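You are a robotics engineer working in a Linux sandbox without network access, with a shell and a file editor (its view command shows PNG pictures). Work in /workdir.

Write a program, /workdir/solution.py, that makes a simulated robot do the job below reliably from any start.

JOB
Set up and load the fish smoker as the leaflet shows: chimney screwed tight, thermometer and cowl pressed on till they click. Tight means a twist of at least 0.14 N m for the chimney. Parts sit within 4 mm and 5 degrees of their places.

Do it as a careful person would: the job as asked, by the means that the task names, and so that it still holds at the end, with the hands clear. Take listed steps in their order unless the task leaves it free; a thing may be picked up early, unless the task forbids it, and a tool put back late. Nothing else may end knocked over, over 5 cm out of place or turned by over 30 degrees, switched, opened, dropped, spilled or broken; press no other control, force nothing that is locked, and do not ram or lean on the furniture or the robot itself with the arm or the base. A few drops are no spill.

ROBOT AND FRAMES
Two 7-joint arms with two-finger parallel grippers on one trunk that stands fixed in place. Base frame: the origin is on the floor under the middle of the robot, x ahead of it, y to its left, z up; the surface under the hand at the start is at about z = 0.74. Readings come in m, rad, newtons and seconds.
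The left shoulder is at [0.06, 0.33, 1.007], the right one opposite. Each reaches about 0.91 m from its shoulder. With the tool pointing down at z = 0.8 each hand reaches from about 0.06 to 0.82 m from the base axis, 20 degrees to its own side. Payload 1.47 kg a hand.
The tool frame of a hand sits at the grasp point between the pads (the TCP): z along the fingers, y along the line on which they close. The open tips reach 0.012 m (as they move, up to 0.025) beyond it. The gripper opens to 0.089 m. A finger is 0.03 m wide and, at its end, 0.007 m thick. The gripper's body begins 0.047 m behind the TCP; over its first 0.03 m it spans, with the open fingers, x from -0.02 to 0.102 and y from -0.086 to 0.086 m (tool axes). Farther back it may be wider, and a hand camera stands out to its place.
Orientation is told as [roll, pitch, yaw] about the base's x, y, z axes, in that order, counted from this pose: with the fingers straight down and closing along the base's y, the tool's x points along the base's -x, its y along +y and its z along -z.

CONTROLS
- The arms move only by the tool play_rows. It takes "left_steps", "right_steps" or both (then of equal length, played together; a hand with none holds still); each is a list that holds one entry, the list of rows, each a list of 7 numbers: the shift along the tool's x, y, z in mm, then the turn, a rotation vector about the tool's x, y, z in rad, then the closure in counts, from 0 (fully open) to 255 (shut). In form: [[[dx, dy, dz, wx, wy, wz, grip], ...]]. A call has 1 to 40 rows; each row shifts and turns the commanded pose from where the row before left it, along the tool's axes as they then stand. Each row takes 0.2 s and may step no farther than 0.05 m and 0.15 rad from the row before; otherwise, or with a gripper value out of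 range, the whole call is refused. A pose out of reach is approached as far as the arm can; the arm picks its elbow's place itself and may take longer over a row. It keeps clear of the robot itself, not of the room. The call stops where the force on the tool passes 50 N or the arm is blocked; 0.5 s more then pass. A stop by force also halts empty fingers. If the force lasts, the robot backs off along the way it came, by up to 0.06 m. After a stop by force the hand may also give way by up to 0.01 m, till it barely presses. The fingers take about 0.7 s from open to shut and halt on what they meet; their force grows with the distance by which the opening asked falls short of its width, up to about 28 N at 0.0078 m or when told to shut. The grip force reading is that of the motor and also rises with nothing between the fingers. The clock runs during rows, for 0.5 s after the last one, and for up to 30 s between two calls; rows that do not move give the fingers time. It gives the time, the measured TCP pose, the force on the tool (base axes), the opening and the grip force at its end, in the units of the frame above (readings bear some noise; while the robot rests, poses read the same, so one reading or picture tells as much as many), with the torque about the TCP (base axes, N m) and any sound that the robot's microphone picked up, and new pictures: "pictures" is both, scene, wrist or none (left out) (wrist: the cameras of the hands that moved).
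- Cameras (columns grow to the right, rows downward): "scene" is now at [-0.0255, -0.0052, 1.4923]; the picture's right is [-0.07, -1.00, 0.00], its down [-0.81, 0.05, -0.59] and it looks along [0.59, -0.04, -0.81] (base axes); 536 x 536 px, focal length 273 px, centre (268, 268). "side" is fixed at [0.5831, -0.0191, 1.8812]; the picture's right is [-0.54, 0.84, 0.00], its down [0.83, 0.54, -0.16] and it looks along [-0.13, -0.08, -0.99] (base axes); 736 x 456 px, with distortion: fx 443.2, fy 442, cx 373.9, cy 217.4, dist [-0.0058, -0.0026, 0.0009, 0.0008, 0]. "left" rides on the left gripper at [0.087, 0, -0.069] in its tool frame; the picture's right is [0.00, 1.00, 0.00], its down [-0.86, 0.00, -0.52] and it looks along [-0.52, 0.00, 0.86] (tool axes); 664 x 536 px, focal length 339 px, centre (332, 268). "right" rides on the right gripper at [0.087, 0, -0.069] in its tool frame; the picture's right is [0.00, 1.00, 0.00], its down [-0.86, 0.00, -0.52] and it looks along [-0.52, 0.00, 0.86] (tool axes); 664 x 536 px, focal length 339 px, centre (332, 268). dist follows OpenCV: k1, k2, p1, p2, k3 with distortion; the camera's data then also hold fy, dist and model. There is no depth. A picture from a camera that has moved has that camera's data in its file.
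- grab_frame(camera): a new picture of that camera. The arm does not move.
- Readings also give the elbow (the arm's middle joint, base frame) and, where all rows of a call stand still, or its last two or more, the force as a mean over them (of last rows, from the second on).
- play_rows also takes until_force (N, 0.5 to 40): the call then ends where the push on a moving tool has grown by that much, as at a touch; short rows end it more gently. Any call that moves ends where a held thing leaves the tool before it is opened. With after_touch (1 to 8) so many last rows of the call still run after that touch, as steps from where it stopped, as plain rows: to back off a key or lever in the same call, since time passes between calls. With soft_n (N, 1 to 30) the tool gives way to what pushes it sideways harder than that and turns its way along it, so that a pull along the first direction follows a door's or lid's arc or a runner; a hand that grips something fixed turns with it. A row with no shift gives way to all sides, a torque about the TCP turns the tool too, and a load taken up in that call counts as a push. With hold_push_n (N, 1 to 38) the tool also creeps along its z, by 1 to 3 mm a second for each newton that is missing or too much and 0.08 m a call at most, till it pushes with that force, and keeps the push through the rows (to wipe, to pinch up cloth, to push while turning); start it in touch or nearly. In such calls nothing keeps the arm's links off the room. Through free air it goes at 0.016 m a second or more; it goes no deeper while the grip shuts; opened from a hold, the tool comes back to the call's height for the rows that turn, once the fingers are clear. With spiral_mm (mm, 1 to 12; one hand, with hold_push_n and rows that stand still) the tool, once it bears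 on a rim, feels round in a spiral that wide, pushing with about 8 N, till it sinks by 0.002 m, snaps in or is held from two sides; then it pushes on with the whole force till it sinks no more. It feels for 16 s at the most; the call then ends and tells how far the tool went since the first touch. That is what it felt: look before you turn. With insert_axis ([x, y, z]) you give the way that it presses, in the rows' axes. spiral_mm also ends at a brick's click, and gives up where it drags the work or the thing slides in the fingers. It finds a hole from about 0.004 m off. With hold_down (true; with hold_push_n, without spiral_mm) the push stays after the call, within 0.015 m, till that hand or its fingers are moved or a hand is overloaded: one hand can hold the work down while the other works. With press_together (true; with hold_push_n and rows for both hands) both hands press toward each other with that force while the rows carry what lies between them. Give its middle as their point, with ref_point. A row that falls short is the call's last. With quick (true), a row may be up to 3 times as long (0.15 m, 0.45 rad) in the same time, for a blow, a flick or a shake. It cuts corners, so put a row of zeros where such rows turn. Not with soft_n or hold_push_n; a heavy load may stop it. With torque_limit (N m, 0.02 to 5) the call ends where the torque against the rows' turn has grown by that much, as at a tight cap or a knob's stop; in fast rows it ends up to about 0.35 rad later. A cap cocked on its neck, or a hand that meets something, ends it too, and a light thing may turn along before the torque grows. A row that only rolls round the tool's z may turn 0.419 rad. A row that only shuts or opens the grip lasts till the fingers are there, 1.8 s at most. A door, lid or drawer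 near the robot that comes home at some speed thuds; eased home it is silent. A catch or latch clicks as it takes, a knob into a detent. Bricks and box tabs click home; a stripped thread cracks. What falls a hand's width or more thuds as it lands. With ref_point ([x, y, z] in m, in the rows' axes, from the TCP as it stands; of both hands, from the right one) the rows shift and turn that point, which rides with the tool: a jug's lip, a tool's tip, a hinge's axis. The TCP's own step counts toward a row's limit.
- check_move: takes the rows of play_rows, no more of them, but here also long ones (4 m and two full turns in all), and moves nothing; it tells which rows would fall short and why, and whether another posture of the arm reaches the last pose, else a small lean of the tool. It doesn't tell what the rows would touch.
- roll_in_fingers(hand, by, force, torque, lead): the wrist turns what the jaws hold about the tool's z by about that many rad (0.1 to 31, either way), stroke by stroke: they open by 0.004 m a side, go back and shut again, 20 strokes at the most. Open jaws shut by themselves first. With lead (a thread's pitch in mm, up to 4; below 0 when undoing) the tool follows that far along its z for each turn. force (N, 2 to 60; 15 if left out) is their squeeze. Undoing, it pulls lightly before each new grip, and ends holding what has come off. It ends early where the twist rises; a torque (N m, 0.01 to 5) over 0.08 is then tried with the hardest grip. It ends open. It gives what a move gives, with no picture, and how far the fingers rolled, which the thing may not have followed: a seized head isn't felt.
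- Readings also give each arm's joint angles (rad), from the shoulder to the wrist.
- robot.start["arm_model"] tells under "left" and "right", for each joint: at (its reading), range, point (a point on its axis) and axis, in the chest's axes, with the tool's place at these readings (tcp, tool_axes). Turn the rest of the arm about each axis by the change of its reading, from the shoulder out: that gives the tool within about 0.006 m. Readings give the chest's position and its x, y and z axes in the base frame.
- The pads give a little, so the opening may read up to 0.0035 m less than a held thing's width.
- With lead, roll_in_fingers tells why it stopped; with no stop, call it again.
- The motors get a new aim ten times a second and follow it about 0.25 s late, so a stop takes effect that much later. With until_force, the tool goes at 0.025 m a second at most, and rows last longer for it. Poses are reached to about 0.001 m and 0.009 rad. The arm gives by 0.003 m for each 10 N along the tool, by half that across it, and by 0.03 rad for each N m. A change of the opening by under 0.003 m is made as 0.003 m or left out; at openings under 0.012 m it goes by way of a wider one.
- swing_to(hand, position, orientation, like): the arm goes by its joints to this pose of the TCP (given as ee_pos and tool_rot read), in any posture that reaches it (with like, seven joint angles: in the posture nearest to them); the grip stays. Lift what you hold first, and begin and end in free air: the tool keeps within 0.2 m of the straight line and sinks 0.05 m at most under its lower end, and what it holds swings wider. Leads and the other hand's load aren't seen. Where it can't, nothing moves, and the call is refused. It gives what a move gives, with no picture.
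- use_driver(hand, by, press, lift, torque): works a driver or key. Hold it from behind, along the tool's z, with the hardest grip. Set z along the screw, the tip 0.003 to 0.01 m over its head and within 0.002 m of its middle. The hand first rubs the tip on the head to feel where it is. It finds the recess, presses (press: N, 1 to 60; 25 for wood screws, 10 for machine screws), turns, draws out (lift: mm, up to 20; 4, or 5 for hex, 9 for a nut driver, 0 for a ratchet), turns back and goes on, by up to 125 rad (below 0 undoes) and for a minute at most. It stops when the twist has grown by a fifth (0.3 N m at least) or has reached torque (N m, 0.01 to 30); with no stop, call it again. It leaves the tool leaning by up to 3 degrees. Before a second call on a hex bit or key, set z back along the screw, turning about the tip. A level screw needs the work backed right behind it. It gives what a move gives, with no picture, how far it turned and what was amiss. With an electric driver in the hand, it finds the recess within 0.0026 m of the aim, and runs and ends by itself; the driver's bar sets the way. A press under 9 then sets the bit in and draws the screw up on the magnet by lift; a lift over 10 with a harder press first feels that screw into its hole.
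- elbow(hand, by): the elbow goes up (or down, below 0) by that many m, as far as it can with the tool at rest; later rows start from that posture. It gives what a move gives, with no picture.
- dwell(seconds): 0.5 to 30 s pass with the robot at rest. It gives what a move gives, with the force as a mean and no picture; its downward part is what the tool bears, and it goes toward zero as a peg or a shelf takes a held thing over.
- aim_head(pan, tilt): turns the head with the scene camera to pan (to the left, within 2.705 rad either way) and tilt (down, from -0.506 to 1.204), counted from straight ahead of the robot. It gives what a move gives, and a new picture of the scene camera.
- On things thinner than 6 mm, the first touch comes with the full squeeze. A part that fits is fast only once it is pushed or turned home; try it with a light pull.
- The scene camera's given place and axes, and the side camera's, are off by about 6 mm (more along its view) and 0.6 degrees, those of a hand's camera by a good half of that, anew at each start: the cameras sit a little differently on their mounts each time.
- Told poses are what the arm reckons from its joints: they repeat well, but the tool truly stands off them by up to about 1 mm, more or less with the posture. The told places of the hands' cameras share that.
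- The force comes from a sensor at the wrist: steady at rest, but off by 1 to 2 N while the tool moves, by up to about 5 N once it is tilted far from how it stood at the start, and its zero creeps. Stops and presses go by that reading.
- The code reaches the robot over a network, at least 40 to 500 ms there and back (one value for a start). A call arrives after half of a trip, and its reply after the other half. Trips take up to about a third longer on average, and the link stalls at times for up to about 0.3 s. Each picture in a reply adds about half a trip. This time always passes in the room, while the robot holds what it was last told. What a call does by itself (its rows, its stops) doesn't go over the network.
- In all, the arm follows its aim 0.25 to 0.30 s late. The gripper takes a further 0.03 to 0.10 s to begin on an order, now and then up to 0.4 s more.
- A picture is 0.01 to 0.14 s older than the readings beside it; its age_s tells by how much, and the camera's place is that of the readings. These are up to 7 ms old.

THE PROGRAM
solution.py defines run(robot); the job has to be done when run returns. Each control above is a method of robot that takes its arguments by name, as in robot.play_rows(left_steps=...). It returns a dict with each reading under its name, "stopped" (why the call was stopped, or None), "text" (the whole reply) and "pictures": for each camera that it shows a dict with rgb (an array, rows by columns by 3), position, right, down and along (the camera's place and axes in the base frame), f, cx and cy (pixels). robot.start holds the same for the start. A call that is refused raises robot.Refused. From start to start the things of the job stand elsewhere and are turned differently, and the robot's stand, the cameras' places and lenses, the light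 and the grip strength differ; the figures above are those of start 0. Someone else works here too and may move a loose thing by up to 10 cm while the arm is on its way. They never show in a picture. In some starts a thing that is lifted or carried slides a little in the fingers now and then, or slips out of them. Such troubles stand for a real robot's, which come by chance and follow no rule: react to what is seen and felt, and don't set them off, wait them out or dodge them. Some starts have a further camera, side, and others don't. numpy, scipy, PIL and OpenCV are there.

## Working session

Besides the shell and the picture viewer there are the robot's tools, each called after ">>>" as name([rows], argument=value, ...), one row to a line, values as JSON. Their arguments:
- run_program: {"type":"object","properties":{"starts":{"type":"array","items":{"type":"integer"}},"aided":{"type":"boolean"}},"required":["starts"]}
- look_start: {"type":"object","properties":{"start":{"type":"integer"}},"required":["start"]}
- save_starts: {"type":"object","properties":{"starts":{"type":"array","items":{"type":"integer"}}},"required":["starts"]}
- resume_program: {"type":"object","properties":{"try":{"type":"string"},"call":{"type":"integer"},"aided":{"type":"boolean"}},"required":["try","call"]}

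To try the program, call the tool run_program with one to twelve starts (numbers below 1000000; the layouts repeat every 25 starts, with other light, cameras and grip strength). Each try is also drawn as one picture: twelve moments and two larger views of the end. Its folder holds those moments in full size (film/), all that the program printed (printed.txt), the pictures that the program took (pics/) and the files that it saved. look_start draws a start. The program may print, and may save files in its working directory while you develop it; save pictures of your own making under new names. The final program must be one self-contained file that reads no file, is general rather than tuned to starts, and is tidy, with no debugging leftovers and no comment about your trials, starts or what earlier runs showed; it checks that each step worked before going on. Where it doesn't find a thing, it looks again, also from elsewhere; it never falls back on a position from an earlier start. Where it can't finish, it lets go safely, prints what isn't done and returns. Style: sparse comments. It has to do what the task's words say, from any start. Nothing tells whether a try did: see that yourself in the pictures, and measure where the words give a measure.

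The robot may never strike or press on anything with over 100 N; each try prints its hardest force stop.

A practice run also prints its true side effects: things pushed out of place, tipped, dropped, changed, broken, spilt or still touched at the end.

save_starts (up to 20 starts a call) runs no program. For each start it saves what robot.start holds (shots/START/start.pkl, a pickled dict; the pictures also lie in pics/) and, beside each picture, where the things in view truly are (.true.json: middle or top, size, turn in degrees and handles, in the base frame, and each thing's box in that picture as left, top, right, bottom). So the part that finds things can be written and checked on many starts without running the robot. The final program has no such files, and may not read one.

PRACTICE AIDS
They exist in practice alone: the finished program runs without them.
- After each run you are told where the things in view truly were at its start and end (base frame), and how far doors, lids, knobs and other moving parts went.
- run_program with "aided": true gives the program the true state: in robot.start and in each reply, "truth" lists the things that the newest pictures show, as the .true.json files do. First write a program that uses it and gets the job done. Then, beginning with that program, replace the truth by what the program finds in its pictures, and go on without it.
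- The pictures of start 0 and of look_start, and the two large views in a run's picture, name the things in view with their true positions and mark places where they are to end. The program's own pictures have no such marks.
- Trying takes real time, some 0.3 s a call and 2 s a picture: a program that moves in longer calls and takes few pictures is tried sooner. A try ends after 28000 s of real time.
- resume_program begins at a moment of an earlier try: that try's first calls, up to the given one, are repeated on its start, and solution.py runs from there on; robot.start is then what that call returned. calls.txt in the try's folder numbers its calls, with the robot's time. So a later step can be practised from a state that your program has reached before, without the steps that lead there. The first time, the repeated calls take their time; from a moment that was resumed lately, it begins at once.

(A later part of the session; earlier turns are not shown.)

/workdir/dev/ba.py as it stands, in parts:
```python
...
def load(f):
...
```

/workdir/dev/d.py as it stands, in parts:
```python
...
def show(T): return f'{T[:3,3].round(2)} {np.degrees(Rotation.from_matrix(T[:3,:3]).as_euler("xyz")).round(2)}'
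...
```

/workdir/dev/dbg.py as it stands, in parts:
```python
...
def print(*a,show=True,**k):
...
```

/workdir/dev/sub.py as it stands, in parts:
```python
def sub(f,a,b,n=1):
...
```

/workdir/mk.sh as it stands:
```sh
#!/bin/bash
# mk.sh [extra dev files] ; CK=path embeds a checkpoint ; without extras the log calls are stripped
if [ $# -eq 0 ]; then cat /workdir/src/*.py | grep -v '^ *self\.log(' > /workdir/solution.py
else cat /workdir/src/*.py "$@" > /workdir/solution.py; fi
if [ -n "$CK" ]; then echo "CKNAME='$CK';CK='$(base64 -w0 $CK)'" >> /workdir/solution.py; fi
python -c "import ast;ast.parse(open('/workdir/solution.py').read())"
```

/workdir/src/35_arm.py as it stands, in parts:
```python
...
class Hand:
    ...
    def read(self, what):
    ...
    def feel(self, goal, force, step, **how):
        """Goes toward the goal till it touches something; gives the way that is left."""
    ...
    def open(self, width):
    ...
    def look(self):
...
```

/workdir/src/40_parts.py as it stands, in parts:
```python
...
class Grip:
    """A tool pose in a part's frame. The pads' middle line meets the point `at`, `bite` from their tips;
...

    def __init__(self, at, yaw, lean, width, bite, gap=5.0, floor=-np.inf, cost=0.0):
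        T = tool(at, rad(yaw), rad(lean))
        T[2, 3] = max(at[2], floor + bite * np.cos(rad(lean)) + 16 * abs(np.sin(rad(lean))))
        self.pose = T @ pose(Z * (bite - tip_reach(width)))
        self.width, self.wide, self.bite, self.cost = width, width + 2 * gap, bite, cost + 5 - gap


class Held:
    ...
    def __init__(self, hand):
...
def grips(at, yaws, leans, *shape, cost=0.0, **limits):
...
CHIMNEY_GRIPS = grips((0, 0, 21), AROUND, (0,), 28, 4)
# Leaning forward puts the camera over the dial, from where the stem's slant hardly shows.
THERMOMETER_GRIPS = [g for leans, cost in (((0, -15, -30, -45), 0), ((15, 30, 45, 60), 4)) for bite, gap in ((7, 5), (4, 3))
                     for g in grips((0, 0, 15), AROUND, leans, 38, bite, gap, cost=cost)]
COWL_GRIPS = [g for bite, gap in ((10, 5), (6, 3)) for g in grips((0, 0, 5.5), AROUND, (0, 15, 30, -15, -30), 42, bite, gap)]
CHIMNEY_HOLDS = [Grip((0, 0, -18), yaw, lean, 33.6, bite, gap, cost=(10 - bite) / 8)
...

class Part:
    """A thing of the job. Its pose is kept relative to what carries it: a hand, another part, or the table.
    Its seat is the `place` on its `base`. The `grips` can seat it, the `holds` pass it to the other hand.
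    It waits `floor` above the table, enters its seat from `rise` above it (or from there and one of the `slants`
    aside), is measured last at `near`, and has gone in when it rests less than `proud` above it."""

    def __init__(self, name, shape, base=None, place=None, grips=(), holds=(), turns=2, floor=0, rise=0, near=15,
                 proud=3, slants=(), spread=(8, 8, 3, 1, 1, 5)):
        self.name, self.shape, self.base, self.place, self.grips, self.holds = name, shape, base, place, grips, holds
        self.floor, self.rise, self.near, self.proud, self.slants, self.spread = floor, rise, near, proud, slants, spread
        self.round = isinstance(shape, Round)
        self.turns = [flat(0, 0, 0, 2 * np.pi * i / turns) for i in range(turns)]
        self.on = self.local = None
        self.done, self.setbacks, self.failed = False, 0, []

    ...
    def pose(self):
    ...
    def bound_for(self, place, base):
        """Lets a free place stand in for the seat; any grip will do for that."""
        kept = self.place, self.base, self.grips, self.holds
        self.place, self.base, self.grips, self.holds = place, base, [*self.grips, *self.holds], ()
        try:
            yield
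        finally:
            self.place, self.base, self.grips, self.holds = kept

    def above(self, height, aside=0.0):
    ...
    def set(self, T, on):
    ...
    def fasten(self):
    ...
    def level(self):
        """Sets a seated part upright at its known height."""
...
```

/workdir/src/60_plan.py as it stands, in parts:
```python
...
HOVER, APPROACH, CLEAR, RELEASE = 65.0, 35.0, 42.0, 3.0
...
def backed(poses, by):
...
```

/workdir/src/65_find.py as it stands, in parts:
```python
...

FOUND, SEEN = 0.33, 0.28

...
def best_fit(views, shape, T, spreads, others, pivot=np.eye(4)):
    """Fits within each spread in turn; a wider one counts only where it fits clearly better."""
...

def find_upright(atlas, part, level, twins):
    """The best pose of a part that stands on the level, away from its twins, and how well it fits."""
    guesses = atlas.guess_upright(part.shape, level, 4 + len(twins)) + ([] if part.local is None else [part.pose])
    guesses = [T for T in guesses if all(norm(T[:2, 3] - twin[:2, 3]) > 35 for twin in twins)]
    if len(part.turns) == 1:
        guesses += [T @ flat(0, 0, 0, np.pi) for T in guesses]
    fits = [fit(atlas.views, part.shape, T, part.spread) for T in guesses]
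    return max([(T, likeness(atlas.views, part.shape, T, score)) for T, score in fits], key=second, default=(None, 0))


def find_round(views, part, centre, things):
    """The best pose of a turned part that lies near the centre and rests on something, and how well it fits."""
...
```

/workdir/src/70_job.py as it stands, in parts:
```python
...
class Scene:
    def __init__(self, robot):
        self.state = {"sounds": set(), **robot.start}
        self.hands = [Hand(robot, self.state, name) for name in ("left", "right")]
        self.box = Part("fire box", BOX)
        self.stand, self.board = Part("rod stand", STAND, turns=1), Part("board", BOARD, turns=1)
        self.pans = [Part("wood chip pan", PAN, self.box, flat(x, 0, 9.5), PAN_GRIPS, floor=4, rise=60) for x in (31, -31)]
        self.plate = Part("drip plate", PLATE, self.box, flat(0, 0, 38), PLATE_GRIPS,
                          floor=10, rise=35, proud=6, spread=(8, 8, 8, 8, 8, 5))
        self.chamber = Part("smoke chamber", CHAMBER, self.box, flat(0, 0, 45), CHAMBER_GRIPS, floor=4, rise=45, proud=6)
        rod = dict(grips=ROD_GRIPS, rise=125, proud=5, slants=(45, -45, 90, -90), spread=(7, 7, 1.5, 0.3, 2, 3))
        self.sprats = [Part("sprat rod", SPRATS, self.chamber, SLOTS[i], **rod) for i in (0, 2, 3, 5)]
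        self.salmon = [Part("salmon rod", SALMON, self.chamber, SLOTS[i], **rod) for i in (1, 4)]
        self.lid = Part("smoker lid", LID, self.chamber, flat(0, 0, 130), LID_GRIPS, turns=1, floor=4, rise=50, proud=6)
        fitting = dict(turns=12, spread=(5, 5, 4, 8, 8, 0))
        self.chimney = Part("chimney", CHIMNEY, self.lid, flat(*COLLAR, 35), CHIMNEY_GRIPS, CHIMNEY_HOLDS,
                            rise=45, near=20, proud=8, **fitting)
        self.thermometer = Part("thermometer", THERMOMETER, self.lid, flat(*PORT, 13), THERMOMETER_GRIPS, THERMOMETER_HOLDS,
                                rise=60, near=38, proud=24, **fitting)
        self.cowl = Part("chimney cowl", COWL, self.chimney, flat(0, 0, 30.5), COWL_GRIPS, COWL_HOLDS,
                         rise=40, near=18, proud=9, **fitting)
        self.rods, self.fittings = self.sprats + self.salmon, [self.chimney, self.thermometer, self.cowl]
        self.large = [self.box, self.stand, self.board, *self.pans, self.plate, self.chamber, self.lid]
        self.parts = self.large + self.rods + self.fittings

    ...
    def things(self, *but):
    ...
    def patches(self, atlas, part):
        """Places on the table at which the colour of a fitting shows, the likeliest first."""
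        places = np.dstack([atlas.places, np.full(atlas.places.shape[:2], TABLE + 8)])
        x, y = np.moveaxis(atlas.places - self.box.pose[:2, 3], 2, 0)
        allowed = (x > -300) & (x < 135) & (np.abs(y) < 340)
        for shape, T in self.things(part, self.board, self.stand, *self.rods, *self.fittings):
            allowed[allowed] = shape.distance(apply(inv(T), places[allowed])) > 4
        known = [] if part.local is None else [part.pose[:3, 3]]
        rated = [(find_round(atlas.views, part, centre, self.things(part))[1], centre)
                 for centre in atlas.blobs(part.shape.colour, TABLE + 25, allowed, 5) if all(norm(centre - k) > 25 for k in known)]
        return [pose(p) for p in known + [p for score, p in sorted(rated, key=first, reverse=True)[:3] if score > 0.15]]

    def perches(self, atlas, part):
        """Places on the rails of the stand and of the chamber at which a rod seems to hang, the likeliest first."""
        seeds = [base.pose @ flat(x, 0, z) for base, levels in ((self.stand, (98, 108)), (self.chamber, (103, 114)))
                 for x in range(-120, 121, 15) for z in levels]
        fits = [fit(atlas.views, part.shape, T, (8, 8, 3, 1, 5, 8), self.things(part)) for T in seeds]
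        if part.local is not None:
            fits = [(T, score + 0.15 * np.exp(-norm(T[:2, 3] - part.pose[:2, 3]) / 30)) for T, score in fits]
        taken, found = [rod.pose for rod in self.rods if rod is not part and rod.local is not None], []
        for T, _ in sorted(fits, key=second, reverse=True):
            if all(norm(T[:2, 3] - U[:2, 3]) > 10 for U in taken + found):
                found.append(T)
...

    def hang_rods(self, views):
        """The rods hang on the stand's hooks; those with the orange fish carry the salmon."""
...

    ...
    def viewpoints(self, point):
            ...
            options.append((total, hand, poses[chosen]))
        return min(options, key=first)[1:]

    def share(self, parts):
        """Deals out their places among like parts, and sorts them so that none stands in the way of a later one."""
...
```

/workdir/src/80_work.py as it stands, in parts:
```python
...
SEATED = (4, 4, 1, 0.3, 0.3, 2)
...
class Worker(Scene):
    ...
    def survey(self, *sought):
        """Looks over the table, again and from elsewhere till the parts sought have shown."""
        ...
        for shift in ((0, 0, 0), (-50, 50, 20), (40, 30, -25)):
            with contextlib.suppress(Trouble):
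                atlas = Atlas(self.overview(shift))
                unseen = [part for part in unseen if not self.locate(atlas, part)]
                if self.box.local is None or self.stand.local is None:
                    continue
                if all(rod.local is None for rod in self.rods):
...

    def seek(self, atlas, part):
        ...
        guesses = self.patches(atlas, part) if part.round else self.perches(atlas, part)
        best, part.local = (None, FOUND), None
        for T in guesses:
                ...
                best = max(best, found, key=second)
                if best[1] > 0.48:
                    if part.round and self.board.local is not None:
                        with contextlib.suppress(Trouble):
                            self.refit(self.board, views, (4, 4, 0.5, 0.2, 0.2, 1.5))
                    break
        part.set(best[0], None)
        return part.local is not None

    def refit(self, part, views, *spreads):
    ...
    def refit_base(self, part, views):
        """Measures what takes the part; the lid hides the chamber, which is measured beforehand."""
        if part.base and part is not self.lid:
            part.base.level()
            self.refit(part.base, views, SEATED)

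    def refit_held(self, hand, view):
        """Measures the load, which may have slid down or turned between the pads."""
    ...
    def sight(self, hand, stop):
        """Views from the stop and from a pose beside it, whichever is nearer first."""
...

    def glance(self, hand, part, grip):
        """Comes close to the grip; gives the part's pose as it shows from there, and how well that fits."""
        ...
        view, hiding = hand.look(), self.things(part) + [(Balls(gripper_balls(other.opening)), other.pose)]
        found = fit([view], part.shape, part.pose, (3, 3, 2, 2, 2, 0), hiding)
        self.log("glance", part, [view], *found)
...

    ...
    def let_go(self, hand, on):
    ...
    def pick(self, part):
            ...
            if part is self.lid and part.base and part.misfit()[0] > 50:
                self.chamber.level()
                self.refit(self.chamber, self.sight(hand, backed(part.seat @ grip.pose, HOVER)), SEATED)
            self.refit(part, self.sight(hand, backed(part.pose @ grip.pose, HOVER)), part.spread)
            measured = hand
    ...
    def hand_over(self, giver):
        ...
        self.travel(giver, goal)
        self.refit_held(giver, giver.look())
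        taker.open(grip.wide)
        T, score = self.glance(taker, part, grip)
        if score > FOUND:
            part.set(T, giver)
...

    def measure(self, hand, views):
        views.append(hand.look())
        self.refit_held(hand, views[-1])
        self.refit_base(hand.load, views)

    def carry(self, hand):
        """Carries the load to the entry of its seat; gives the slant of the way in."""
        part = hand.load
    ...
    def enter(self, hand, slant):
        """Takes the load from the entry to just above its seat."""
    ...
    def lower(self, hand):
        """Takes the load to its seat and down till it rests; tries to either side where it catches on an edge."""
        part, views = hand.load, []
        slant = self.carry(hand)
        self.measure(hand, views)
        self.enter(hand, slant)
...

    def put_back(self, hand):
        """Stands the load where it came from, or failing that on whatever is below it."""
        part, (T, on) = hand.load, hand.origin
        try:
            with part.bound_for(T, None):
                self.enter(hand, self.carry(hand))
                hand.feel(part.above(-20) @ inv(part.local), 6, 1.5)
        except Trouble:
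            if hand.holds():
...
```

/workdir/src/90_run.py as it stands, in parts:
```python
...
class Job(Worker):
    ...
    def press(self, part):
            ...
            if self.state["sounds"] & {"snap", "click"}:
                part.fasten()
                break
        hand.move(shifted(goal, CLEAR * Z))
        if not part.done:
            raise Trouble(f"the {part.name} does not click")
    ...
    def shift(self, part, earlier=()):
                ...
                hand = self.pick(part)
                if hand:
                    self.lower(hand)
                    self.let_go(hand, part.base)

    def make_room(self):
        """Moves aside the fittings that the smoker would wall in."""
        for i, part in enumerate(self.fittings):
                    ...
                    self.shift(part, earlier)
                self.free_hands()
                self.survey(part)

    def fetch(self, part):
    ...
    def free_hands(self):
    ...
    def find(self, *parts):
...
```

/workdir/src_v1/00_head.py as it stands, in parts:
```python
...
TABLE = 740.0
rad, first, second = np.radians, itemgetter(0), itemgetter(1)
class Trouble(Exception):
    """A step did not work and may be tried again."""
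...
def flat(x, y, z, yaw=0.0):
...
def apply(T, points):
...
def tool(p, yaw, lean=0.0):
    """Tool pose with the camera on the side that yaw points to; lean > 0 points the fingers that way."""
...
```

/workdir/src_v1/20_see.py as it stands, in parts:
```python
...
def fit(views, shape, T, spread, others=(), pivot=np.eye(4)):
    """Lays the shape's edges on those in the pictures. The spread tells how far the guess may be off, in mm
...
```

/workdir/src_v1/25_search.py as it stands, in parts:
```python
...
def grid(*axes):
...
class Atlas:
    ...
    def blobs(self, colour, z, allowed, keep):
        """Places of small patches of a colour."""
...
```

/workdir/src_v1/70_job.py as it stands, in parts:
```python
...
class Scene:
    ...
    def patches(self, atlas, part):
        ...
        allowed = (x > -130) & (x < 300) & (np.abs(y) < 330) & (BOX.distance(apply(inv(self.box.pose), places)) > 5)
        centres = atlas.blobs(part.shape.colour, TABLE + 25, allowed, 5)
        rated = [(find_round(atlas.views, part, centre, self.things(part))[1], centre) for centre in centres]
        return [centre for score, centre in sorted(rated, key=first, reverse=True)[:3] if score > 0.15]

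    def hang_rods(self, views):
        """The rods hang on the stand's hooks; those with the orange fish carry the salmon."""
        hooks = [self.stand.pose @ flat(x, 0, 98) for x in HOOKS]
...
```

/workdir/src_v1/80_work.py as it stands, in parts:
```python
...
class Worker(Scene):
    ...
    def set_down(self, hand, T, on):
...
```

View /tmp/m.png

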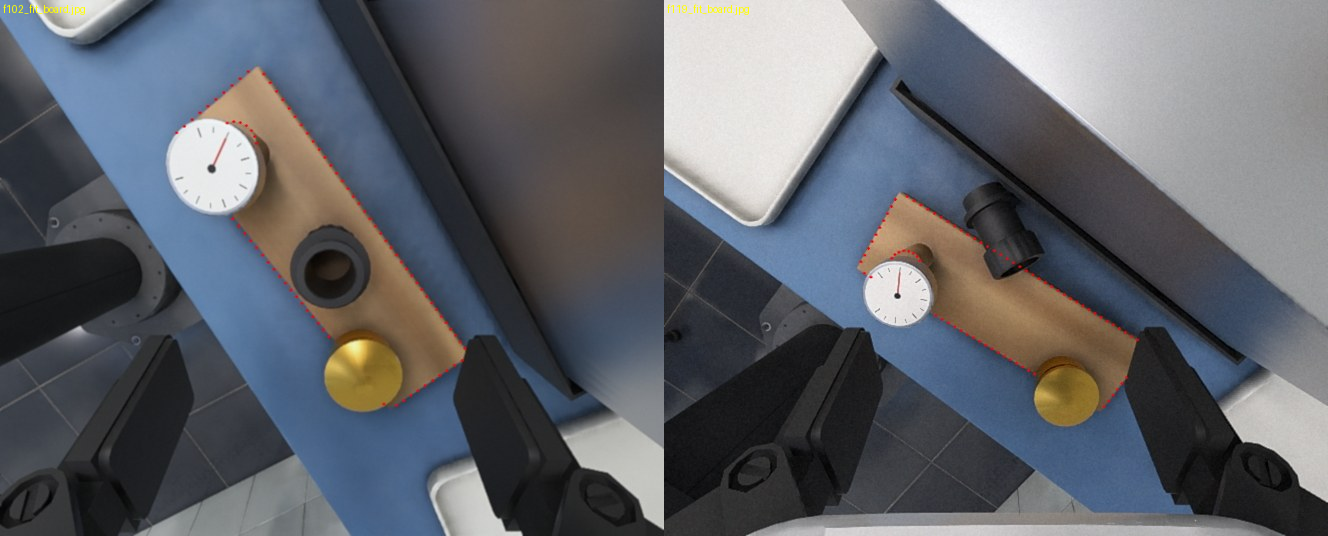

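View /tmp/m2.png

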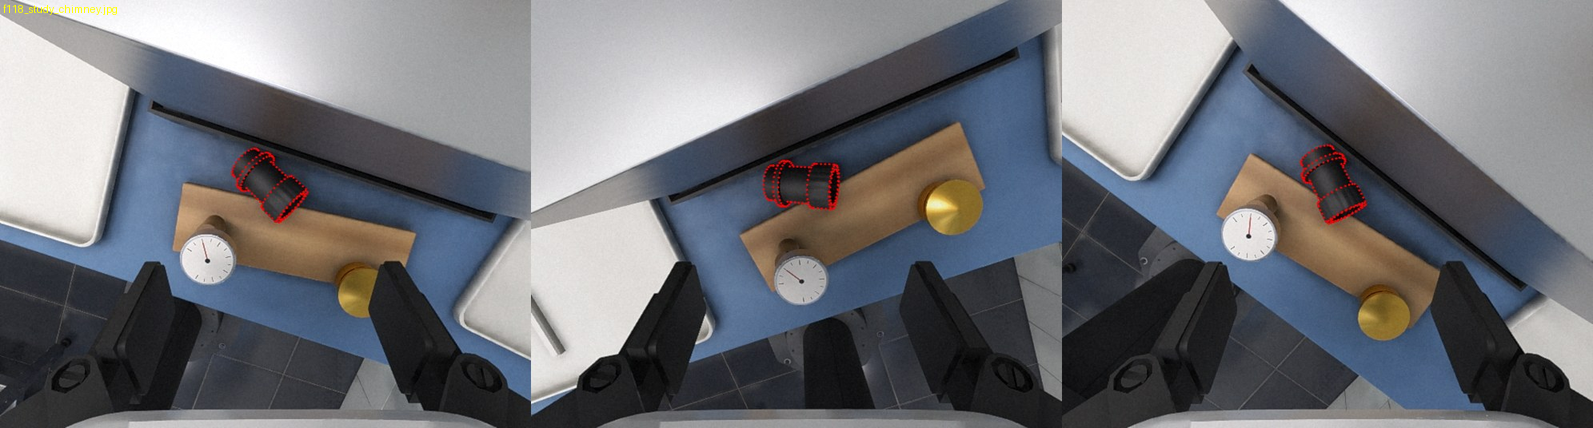

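```bash
cd /workdir && python - <<'EOF'
import json,glob
S=set()
for f in glob.glob('shots/*/pics/*.true.json'):
    d=json.load(open(f))
    for t in (d if isinstance(d,list) else d.get('things',d.values())):
        if isinstance(t,dict) and 'holder' in str(t.get('name','')): S.add((f.split('/')[1],str(t.get('size'))))
print(sorted(S,key=lambda x:int(x[0])))
EOF
cat > /tmp/ed6.py <<'EOF'
exec(open('/workdir/dev/sub.py').read())
P='src/40_parts.py';J='src/70_job.py';W='src/80_work.py';R='src/90_run.py'
sub(P,'''    def __init__(self, at, yaw, lean, width, bite, gap=5.0, floor=-np.inf, cost=0.0):
        T = tool(at, rad(yaw), rad(lean))
''','''    def __init__(self, at, yaw, lean, width, bite, gap=5.0, floor=-np.inf, roll=0, cost=0.0):
        T = tool(at, rad(yaw), rad(lean)) @ flat(0, 0, 0, rad(roll))
''')
s=open(P).read()
a=s.index('# Leaning forward');b=s.index('COWL_GRIPS =')
s=s[:a]+'''# Leaning forward would put the camera over the dial, from where the stem's slant does not show.
THERMOMETER_GRIPS = [g for bite, gap in ((7, 5), (4, 3)) for g in grips((0, 0, 15), AROUND, (0, -15, -30, -45), 38, bite, gap)]
'''+s[b:]
a=s.index('class Part:')
s=s[:a]+'''def any_grips(shape):
    """Grips that only move a turned part: from any side across its widest band, or from end to end."""
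    (radius, *band), low, high = max(shape.stack, key=first), shape.bounds[0][2], shape.bounds[1][2]
    across = [Grip(Z * np.mean(band), yaw, lean, 2 * radius, bite, gap, cost=1)
              for yaw in AROUND for lean in range(0, 360, 15) for bite, gap in ((7, 5), (4, 3))]
    return across + [Grip(Z * (low + high) / 2, yaw, 90, high - low, bite, gap, roll=roll, cost=1.5)
                     for yaw in AROUND for roll in (90, -90) for bite, gap in ((7, 5), (4, 3))]


'''+s[a:]
open(P,'w').write(s)
sub(P,"place, base, [*self.grips, *self.holds], ()","place, base, [*self.grips, *self.holds, *self.spares], ()")
sub(P,'''        self.round = isinstance(shape, Round)
''','''        self.round = isinstance(shape, Round)
        self.spares = any_grips(shape) if self.round else ()
''')
sub(J,"rise=60, near=38, proud=24","rise=60, near=38, proud=18")
sub(J,'''        rated = [(find_round(atlas.views, part, centre, self.things(part))[1], centre)
                 for centre in atlas.blobs(part.shape.colour, TABLE + 25, allowed, 5) if all(norm(centre - k) > 25 for k in known)]
        return [pose(p) for p in known + [p for score, p in sorted(rated, key=first, reverse=True)[:3] if score > 0.15]]
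''','''        centres = atlas.blobs(part.shape.colour, TABLE + 25, allowed, 5)
        if self.lid.done and part.setbacks:
            centres += list(apply(self.lid.pose, grid(range(-90, 91, 45), (-45, 0, 45), [25])))
        fits = [find_round(atlas.views, part, centre, self.things(part)) for centre in centres]
        return apart([(part.pose, 9)] * (part.local is not None) + [found for found in fits if found[1] > 0.15], [], 20)[:4]
''')
sub(J,'''        known = [] if part.local is None else [part.pose[:3, 3]]
''','')
sub(J,'''        return apart([(part.pose, 9)] * (part.local is not None) + [found for found in fits if found[1] > 0.15], [], 20)[:4]
''','''        known = [] if part.local is None else [part.pose]
        return known + apart([found for found in fits if found[1] > 0.15], known, 20)[:3]
''')
sub(J,'"""Places on the table at which the colour of a fitting shows, the likeliest first."""','"""Places on the table, or on the lid if it may have fallen there, at which a fitting seems to lie."""')
s=open(J).read()
a=s.index('        taken, found = [rod.pose');b=s.index('    def hang_rods')
s=s[:a]+'''        return apart(fits, [rod.pose for rod in self.rods if rod is not part and rod.local is not None], 10)[:3]

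'''+s[b:]
open(J,'w').write(s)
sub(J,'a rod seems to hang, the likeliest first."""','a rod seems to hang."""')
sub('src/65_find.py','''def find_upright(''','''def apart(fits, taken, gap):
    """The poses of the fits, best first, that keep a gap from each other and from those taken."""
    kept = []
    for T, _ in sorted(fits, key=second, reverse=True):
        if all(norm((T - U)[:2, 3]) > gap for U in taken + kept):
            kept.append(T)
    return kept


def find_upright(''')
sub('src/65_find.py','FOUND, SEEN = 0.33, 0.28','SEEN, FOUND, LIKELY, SURE = 0.28, 0.33, 0.4, 0.48')
sub(W,'best, part.local = (None, FOUND), None','best, part.local = (None, LIKELY), None')
sub(W,'''                if best[1] > 0.48:
                    if part.round and self.board.local is not None:
                        with contextlib.suppress(Trouble):
                            self.refit(self.board, views, (4, 4, 0.5, 0.2, 0.2, 1.5))
                    break
''','''            if best[1] > SURE:
                break
''')
sub(J,'''        return min(options, key=first)[1:]

    def share''','''        _, hand, poses = min(options, key=first)
        if len(poses) < 2:
            raise Trouble("no hand gets near enough for a look")
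        return hand, poses

    def share''')
sub(W,'''    def glance(self, hand, part, grip):''','''    def glance(self, hand, part, grip, *spreads):''')
sub(W,"found = fit([view], part.shape, part.pose, (3, 3, 2, 2, 2, 0), hiding)","found = best_fit([view], part.shape, part.pose, [(3, 3, 2, 2, 2, 0), *spreads], hiding)")
sub(W,'''        self.refit_held(giver, giver.look())
        taker.open(grip.wide)
        T, score = self.glance(taker, part, grip)
''','''        with contextlib.suppress(Trouble):
            self.refit_held(giver, giver.look())
        taker.open(grip.wide)
        T, score = self.glance(taker, part, grip, (7, 7, 6, 10, 10, 0))
''')
sub(W,'''        """Measures what takes the part; the lid hides the chamber, which is measured beforehand."""
        if part.base and part is not self.lid:
            part.base.level()
            self.refit(part.base, views, SEATED)
''','''        part.base.level()
        self.refit(part.base, views, SEATED)
''')
sub(W,'''    def measure(self, hand, views):
        views.append(hand.look())
        self.refit_held(hand, views[-1])
        self.refit_base(hand.load, views)
''','''    def measure(self, hand, views):
        """Measures the load and what takes it; the lid hides the chamber, which is measured beforehand."""
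        views.append(hand.look())
        self.refit_held(hand, views[-1])
        if hand.load is not self.lid:
            self.refit_base(hand.load, views)
''')
sub(W,'''                self.chamber.level()
                self.refit(self.chamber, self.sight(hand, backed(part.seat @ grip.pose, HOVER)), SEATED)
''','''                self.refit_base(part, self.sight(hand, backed(part.seat @ grip.pose, HOVER)))
''')
sub(W,'''        part, views = hand.load, []
        slant = self.carry(hand)
''','''        part, views = hand.load, []
        slant = self.carry(hand)
''')
sub(W,'''    def put_back(self, hand):
        """Stands the load where it came from, or failing that on whatever is below it."""
        part, (T, on) = hand.load, hand.origin
        try:
            with part.bound_for(T, None):
                self.enter(hand, self.carry(hand))
                hand.feel(part.above(-20) @ inv(part.local), 6, 1.5)
''','''    def set_down(self, hand):
        """Takes the load to a seat that leaves it room all round."""
        self.enter(hand, self.carry(hand))
        hand.feel(hand.load.above(-20) @ inv(hand.load.local), 6, 1.5)

    def put_back(self, hand):
        """Stands the load where it came from, or failing that on whatever is below it."""
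        part, (T, on) = hand.load, hand.origin
        try:
            with part.bound_for(T, None):
                self.set_down(hand)
''')
sub(R,'''                if hand:
                    self.lower(hand)
                    self.let_go(hand, part.base)
''','''                if hand:
                    (self.lower if part.base else self.set_down)(hand)
                    self.let_go(hand, part.base)
            if part.round:
                self.find(part)
''')
sub(R,'''                self.free_hands()
                self.survey(part)
''','''                self.free_hands()
''')
sub(R,'''        with contextlib.suppress(Trouble):
            self.refit_base(part, views)
''','''        if part not in (self.chamber, self.lid):
            with contextlib.suppress(Trouble):
                self.refit_base(part, views)
''')
sub(R,'''                part.fasten()
                break
''','''                part.fasten()
            if part.done or hand.pose[2, 3] < goal[2, 3] - 5:
                break
''')
EOF
python /tmp/ed6.py; grep -n "board" src/*.py | cut -c1-140
```

```text
[('1', '[0.2, 0.06, 0.046]'), ('2', '[0.2, 0.06, 0.046]'), ('3', '[0.2, 0.06, 0.046]'), ('5', '[0.2, 0.06, 0.046]'), ('6', '[0.2, 0.06, 0.046]'), ('7', '[0.2, 0.06, 0.046]'), ('9', '[0.2, 0.06, 0.046]'), ('10', '[0.2, 0.06, 0.046]'), ('11', '[0.2, 0.06, 0.046]'), ('13', '[0.2, 0.06, 0.046]'), ('14', '[0.2, 0.06, 0.046]'), ('15', '[0.2, 0.06, 0.046]'), ('16', '[0.2, 0.06, 0.046]'), ('17', '[0.2, 0.06, 0.046]'), ('18', '[0.2, 0.06, 0.046]'), ('19', '[0.2, 0.06, 0.046]'), ('20', '[0.2, 0.06, 0.046]'), ('21', '[0.2, 0.06, 0.046]'), ('22', '[0.2, 0.06, 0.046]'), ('24', '[0.2, 0.06, 0.046]'), ('25', '[0.2, 0.06, 0.046]'), ('26', '[0.2, 0.06, 0.046]')]
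src/70_job.py:10:        self.stand, self.board = Part("rod stand", STAND, turns=1), Part("board", BOARD, turns=1)
src/70_job.py:27:        self.large = [self.box, self.stand, self.board, *self.pans, self.plate, self.chamber, self.lid]
src/70_job.py:65:        for shape, T in self.things(part, self.board, self.stand, *self.rods, *self.fittings):
```

```bash
cd /workdir && ls && wc -l src/*.py && ./mk.sh dev/dbg.py && python -c "import ast;ast.parse(open('solution.py').read())" && cat dev/t2.py
```

```text
dev
mk.sh
pics
runs
shots
show.py
solution.py
src
src_v1
start0
   83 src/00_head.py
  215 src/20_see.py
  151 src/25_search.py
   70 src/30_gripper.py
  165 src/35_arm.py
  182 src/40_parts.py
   59 src/60_plan.py
   45 src/65_find.py
  253 src/70_job.py
  289 src/80_work.py
  173 src/90_run.py
 1685 total
from world import *
Scene.log=lambda *a:None
for s in map(int,sys.argv[1:]):
    t0=time.time();J=full(s);out=f"{s:2d} "
    def go(*P):
        global out
        for p in (J.share(P) if len(P)>1 else P):
            c,h,g=J.choose(p,J.hands)
            tag=p.name.split()[-1][:2] if 'rod' not in p.name else p.name[:2]
            out+=f"|{tag} "+(f"{h.name[0]}{c:.0f}"+('H' if g in p.holds else '')+('t' if g.wide-g.width<9 else '') if h else 'NONE'+('(relay)' if J.stopover(p) is not None else ''))
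            p.fasten()
            if p in(J.thermometer,J.cowl):
                try: h,T=J.pressing(p);out+=f" p{h.name[0]}{np.degrees(angle(T[:3,2],-Z)):.0f}"
                except Trouble: out+=' NOPRESS'
    def shift(p,e):
        global out
        sp=J.stopover(p,e);out+=f"|SHIFT {p.name} {None if sp is None else sp[0][:3,3].round()}"
        if sp: p.set(*sp)
    J.survey=J.free_hands=lambda *a:None;J.fit_in=go;J.shift=shift;J.make_room=lambda:Job.make_room(J);Job.assemble(J)
    print(out,round(time.time()-t0),flush=True)
```

```bash
cd /workdir && cat src/00_head.py src/40_parts.py
```

```text
"""Sets up and loads the fish smoker. Lengths are in mm, poses are 4 x 4 matrices in the base frame."""
import contextlib
import itertools
import re
from operator import itemgetter

import cv2
import numpy as np
from numpy.linalg import inv, norm
from scipy.optimize import linear_sum_assignment
from scipy.spatial.transform import Rotation

X, Y, Z = np.eye(3)
DOWN = np.diag([-1.0, 1.0, -1.0])
TABLE = 740.0
rad, first, second = np.radians, itemgetter(0), itemgetter(1)


class Trouble(Exception):
    """A step did not work and may be tried again."""


# ---------------------------------------------------------------- poses

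def pose(p=(0, 0, 0), turn=(0, 0, 0)):
    T = np.eye(4)
    T[:3, :3] = turn if np.ndim(turn) == 2 else Rotation.from_rotvec(turn).as_matrix()
    T[:3, 3] = p
    return T


def flat(x, y, z, yaw=0.0):
    return pose((x, y, z), Z * yaw)


def apply(T, points):
    return np.asarray(points, float) @ T[:3, :3].T + T[:3, 3]


def shifted(T, by):
    return pose(by) @ T


def rotvec(R):
    return Rotation.from_matrix(R[..., :3, :3]).as_rotvec()


def unit(v):
    return np.asarray(v, float) / (norm(v, axis=-1, keepdims=True) + 1e-12)


def angle(a, b):
    return float(np.arccos(np.clip(unit(a) @ unit(b), -1, 1)))


def wrap(a):
    return (a + np.pi) % (2 * np.pi) - np.pi


def yaw_of(T):
    return float(np.arctan2(T[1, 0], T[0, 0]))


def frame(p, z, y):
    """Pose at p with the given z axis and a y axis as near to y as can be."""
    z = unit(z)
    x = unit(np.cross(y, z))
    return pose(p, np.array([x, np.cross(z, x), z]).T)


def along(p, z):
    return frame(p, z, Y if abs(unit(z)[1]) < 0.9 else X)


def tool(p, yaw, lean=0.0):
    """Tool pose with the camera on the side that yaw points to; lean > 0 points the fingers that way."""
    return flat(*p, yaw + np.pi) @ pose(turn=Y * lean) @ pose(turn=DOWN)


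def tip_reach(opening):
    """How far the finger tips stand beyond the TCP; they swing on 55 mm links."""
    return np.sqrt(55.0 ** 2 - (opening / 2 - 9.0) ** 2) - 30.0



# ---------------------------------------------------------------- the parts

def corners(a, b):
    return [(x * a, y * b) for x in (1, -1) for y in (1, -1)]


def rod_shape(fish):
    ends = [line((0, y, z), (1.8, y, z), 0.45) for y, z in ((66.9, 3.7), (66.9, -3.8), (10.4, 24.6), (10.8, 3.9))]
    ends += [line((2.2, 57.5, 3.7), (2.2, 66, 3.7), 1.6), line((2.2, 12, 3.7), (2.2, 19, 3.7), 2.3)]
    return Shape([oblong(2.85, 10.4, 24.6, 1, 2), uprights(2.85, 10.4, 6, 22, 3), mirrored(np.vstack(ends)),
                  *[oblong(5.2, 1.1, 4.6, 0.4, 1.2, (0, y)) for y in (55, -55)]],
                 [block(2.3, 67, -3.9, 3.8), block(2.9, 10.6, 0, 24.8), *fish,
                  *[block(5.3, 1.15, -4.8, 4.7, (0, y)) for y in (55, -55)]])


BOX = Shape([oblong(119, 79, 54.7, 2), oblong(107, 67, 45, 2, 8),
             *[oblong(30.3, 35.3, 14.7, 1, 4, (x, 0)) for x in (31, -31)],
             mirrored(np.vstack([line((63, 36, 37.4), (75, 36, 37.4), 3), line((62, 37, 37.4), (62, 50, 37.4), 3),
                                 line((65, 56.2, 47), (80, 56.2, 47), 3), line((81, 40, 47), (81, 55, 47), 3)]))],
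            [*walls(119, 79, 3, 0, 54.7), *walls(119, 79, 12, 0, 45), block(119, 79, 0, 7),
             *[block(9.5, 10.1, 0, 37.4, at) for at in corners(71.5, 46.1)]])
PAN = Shape([oblong(24.8, 29.7, 22, 4, 3), oblong(23.8, 28.7, 22, 4, 3), oblong(24.8, 29.7, 0.5, 4, 6)],
            [block(24.8, 29.7, 0, 22)], wood, grid((-15, 0, 15), (-20, 0, 20), [20]))
PLATE = Shape([oblong(74.8, 49.8, 8.2, 3, 4), oblong(72.2, 47.4, 2.9, 5), oblong(19.7, 2.85, 25.8, 0.5, 2),
               uprights(19.7, 2.85, 8, 25, 3)],
              [block(74.8, 49.8, 0, 2.7), *walls(74.8, 49.8, 1, 0, 8.2), block(19.7, 2.85, 0, 25.8)])
SLOTS = [flat(x, 0, 103) for x in range(-80, 81, 32)]
NOTCH = np.vstack([line((4.75, 58.3, 110), (4.75, 63, 110), 2), line((3.25, 58.3, 99), (3.25, 58.3, 106), 2),
                   line((0, 58.3, 99), (3, 58.3, 99)), line((5, 58.3, 110), (16, 58.3, 110))])
CHAMBER = Shape([oblong(113, 73, 135, 1, 4), oblong(110, 70, 135, 1, 8), oblong(110, 70, 0, 1, 5),
                 uprights(113, 73, 12, 133, 8), uprights(110, 70, 2, 85, 5),
                 *[mirrored(NOTCH) + [slot[0, 3], 0, 0, 0, 0, 0] for slot in SLOTS]],
                [*walls(113, 73, 3, 0, 135), *[block(110, 2.35, 89, 99, (0, y)) for y in (60.65, -60.65)],
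                 *[block(7.5, 29.5, 100, 114, (x, 0)) for x in (120.5, -120.5)]])
SPRATS = rod_shape([block(8, 15, -80, 8, (0, y)) for y in (32, -32)])
SALMON = rod_shape([block(7, 13, -73, 7, (0, y)) for y in (34, -34)])
HOOKS = (np.arange(6) - 2.5) * 41
STAND = Shape([*[line((-124, y, 103.6), (124, y, 103.6)) for y in (58, 63, -58, -63)],
               oblong(141, 166, 12.3, 12, 8, (0, -85))],
              [*[block(124.6, 2.5, 84, 94, (0, y)) for y in (60.5, -60.5)],
               *[block(3, 6, 0, 98, at) for at in corners(121.6, 60.5)],
               *(np.array(walls(140, 165, 6, 0, 12.3)) - 85 * Y), block(140, 165, 0, 4, (0, -85))],
              black, grid(HOOKS, (-6, 6), [116]))
PORT, COLLAR = (-64, 0), (68, 0)
LID = Shape([oblong(115, 75, 8.6, 2), oblong(8.8, 34.8, 37.6, 2, 3), ring(7.9, 21.3, 24, PORT), ring(3.9, 21.3, 16, PORT),
             ring(12.3, 18.3, 36, COLLAR), ring(9.1, 17.3, 24, COLLAR)],
            [block(115, 75, 0, 8.6), block(8.7, 34.5, 24, 39), block(7, 7, 0, 21, PORT), block(10, 10, 0, 17, COLLAR)])
BOARD = Shape([oblong(100, 30, 12, 3), ring(9, 46, 20, (-68, 0))], [block(100, 30, 0, 12), block(9, 9, 0, 46, (-68, 0))],
              wood, grid(range(-92, 93, 23), (-23, 23), [12]))
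LEAFLET = Shape([oblong(100, 330, 290)], [block(100, 330, -50, 290, (100, 0))])
WALL = Shape([oblong(900, 100, 900)], [block(900, 100, 0, 900)])
CHIMNEY = Round([(16.8, -26, -10), (14, -10, 12), (18, 12, 16), (14, 16, 26)],
                [(16.8, -26), (16.8, -10), (18, 12), (18, 16), (14, 26), (10, 26), (13.5, -26)],
                black, grid((-8, 8), (-8, 8), (-20, 0, 20)))
THERMOMETER = Round([(18.7, 8, 21.5), (2, -22, 8)], [(17.3, 8), (18.7, 9.3), (18.7, 20.5), (17.1, 22), (1.5, 22), (2, -22)],
                    steel, grid((-11, 0, 11), (-11, 0, 11), [15]))
COWL = Round([(18.7, -14.5, -2), (12, -2, 4), (21, 4, 7), (12, 7, 10), (4, 10, 13)],
             [(18.7, -14.5), (18.7, -2), (21, 4), (21, 7)], brass, grid((-11, 0, 11), (-11, 0, 11), (-8, 5)))


class Grip:
    """A tool pose in a part's frame. The pads' middle line meets the point `at`, `bite` from their tips;
    they come down with a `gap` to either side."""

    def __init__(self, at, yaw, lean, width, bite, gap=5.0, floor=-np.inf, roll=0, cost=0.0):
        T = tool(at, rad(yaw), rad(lean)) @ flat(0, 0, 0, rad(roll))
        T[2, 3] = max(at[2], floor + bite * np.cos(rad(lean)) + 16 * abs(np.sin(rad(lean))))
        self.pose = T @ pose(Z * (bite - tip_reach(width)))
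        self.width, self.wide, self.bite, self.cost = width, width + 2 * gap, bite, cost + 5 - gap


class Held:
    """The grip that a hand has on its load."""

    def __init__(self, hand):
        self.pose, self.width = inv(hand.load.local), hand.opening


def grips(at, yaws, leans, *shape, cost=0.0, **limits):
    return [Grip(at, yaw, lean, *shape, cost=cost + abs(lean) / 60 + (lean < 0) / 2, **limits) for yaw in yaws for lean in leans]


AROUND, LEANS = range(0, 360, 15), (0, 15, 25, 35, 45, 55, -15, -30)
PAN_GRIPS = (grips((0, 0, 17), (0, 180), LEANS[:3], 59.4, 6, floor=9.5)
             + grips((0, 0, 17), (90, 270), LEANS[:3], 49.6, 6, floor=9.5))
PLATE_GRIPS = grips((0, 0, 17), (0, 180), LEANS, 8, 9, floor=6)
CHAMBER_GRIPS = [g for y in (71.5, -71.5) for g in grips((0, y, 125), (0, 180), LEANS[:3], 3, 10, floor=114)]
ROD_GRIPS = grips((0, 0, 18), (90, 270), LEANS, 6, 7.5)
LID_GRIPS = grips((0, 0, 31), (90, 270), LEANS, 17.4, 12, floor=13)
CHIMNEY_GRIPS = grips((0, 0, 21), AROUND, (0,), 28, 4)
# Leaning forward would put the camera over the dial, from where the stem's slant does not show.
THERMOMETER_GRIPS = [g for bite, gap in ((7, 5), (4, 3)) for g in grips((0, 0, 15), AROUND, (0, -15, -30, -45), 38, bite, gap)]
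COWL_GRIPS = [g for bite, gap in ((10, 5), (6, 3)) for g in grips((0, 0, 5.5), AROUND, (0, 15, 30, -15, -30), 42, bite, gap)]
CHIMNEY_HOLDS = [Grip((0, 0, -18), yaw, lean, 33.6, bite, gap, cost=(10 - bite) / 8)
                 for yaw in AROUND for lean in range(75, 301, 15) for bite, gap in ((10, 5), (5, 5), (5, 3))]
THERMOMETER_HOLDS = [Grip((0, 0, z), yaw, lean, 4, 9, cost=-z / 20) for yaw in AROUND for lean in range(90, 271, 15)
                     for z in (-8, -12, -16) if z + 15.5 * abs(np.sin(rad(lean))) - 9 * np.cos(rad(lean)) < 4]
COWL_HOLDS = [Grip((0, 0, -12), yaw, lean, 37.4, 7) for yaw in AROUND for lean in range(90, 271, 15)]


def any_grips(shape):
    """Grips that only move a turned part: from any side across its widest band, or from end to end."""
    (radius, *band), low, high = max(shape.stack, key=first), shape.bounds[0][2], shape.bounds[1][2]
    across = [Grip(Z * np.mean(band), yaw, lean, 2 * radius, bite, gap, cost=1)
              for yaw in AROUND for lean in range(0, 360, 15) for bite, gap in ((7, 5), (4, 3))]
    return across + [Grip(Z * (low + high) / 2, yaw, 90, high - low, bite, gap, roll=roll, cost=1.5)
                     for yaw in AROUND for roll in (90, -90) for bite, gap in ((7, 5), (4, 3))]


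class Part:
    """A thing of the job. Its pose is kept relative to what carries it: a hand, another part, or the table.
    Its seat is the `place` on its `base`. The `grips` can seat it, the `holds` pass it to the other hand.
    It waits `floor` above the table, enters its seat from `rise` above it (or from there and one of the `slants`
    aside), is measured last at `near`, and has gone in when it rests less than `proud` above it."""

    def __init__(self, name, shape, base=None, place=None, grips=(), holds=(), turns=2, floor=0, rise=0, near=15,
                 proud=3, slants=(), spread=(8, 8, 3, 1, 1, 5)):
        self.name, self.shape, self.base, self.place, self.grips, self.holds = name, shape, base, place, grips, holds
        self.floor, self.rise, self.near, self.proud, self.slants, self.spread = floor, rise, near, proud, slants, spread
        self.round = isinstance(shape, Round)
        self.spares = any_grips(shape) if self.round else ()
        self.turns = [flat(0, 0, 0, 2 * np.pi * i / turns) for i in range(turns)]
        self.on = self.local = None
        self.done, self.setbacks, self.failed = False, 0, []

    @property
    def pose(self):
        return self.local if self.on is None else self.on.pose @ self.local

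    @property
    def seat(self):
        return self.place if self.base is None else self.base.pose @ self.place

    @contextlib.contextmanager
    def bound_for(self, place, base):
        """Lets a free place stand in for the seat; any grip will do for that."""
        kept = self.place, self.base, self.grips, self.holds
        self.place, self.base, self.grips, self.holds = place, base, [*self.grips, *self.holds, *self.spares], ()
        try:
            yield
        finally:
            self.place, self.base, self.grips, self.holds = kept

    def above(self, height, aside=0.0):
        return shifted(self.seat @ pose(aside * X), height * Z)

    def set(self, T, on):
        self.on, self.local = on, T if on is None else inv(on.pose) @ T

    def fasten(self):
        self.on, self.local, self.done = self.base, self.place, True

    def level(self):
        """Sets a seated part upright at its known height."""
        if self.base:
            self.base.level()
        self.set(flat(*self.pose[:2, 3], self.seat[2, 3] if self.base else TABLE, yaw_of(self.pose)), self.on)

    def balls(self, T):
        skin = self.shape.skin()
        return np.c_[apply(T, skin[:, :3]), skin[:, 3]]

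    def misfit(self):
        """How far the part is beside its seat, how far its highest corner is raised, and how far it is turned."""
        off = inv(self.seat) @ self.pose
        raised = apply(off, [(*at, 0) for at in corners(*self.shape.bounds[1][:2])])[:, 2].max()
        return norm(off[:2, 3]), raised, np.degrees(norm(rotvec(off)))


@contextlib.contextmanager
def foreseen(parts):
    """Lets the parts stand in their seats for the sake of a plan."""
    stood = [(part, part.on, part.local) for part in parts]
    for part in parts:
        part.on, part.local = part.base, part.place
    try:
        yield
    finally:
        for part, on, local in stood:
            part.on, part.local = on, local
```

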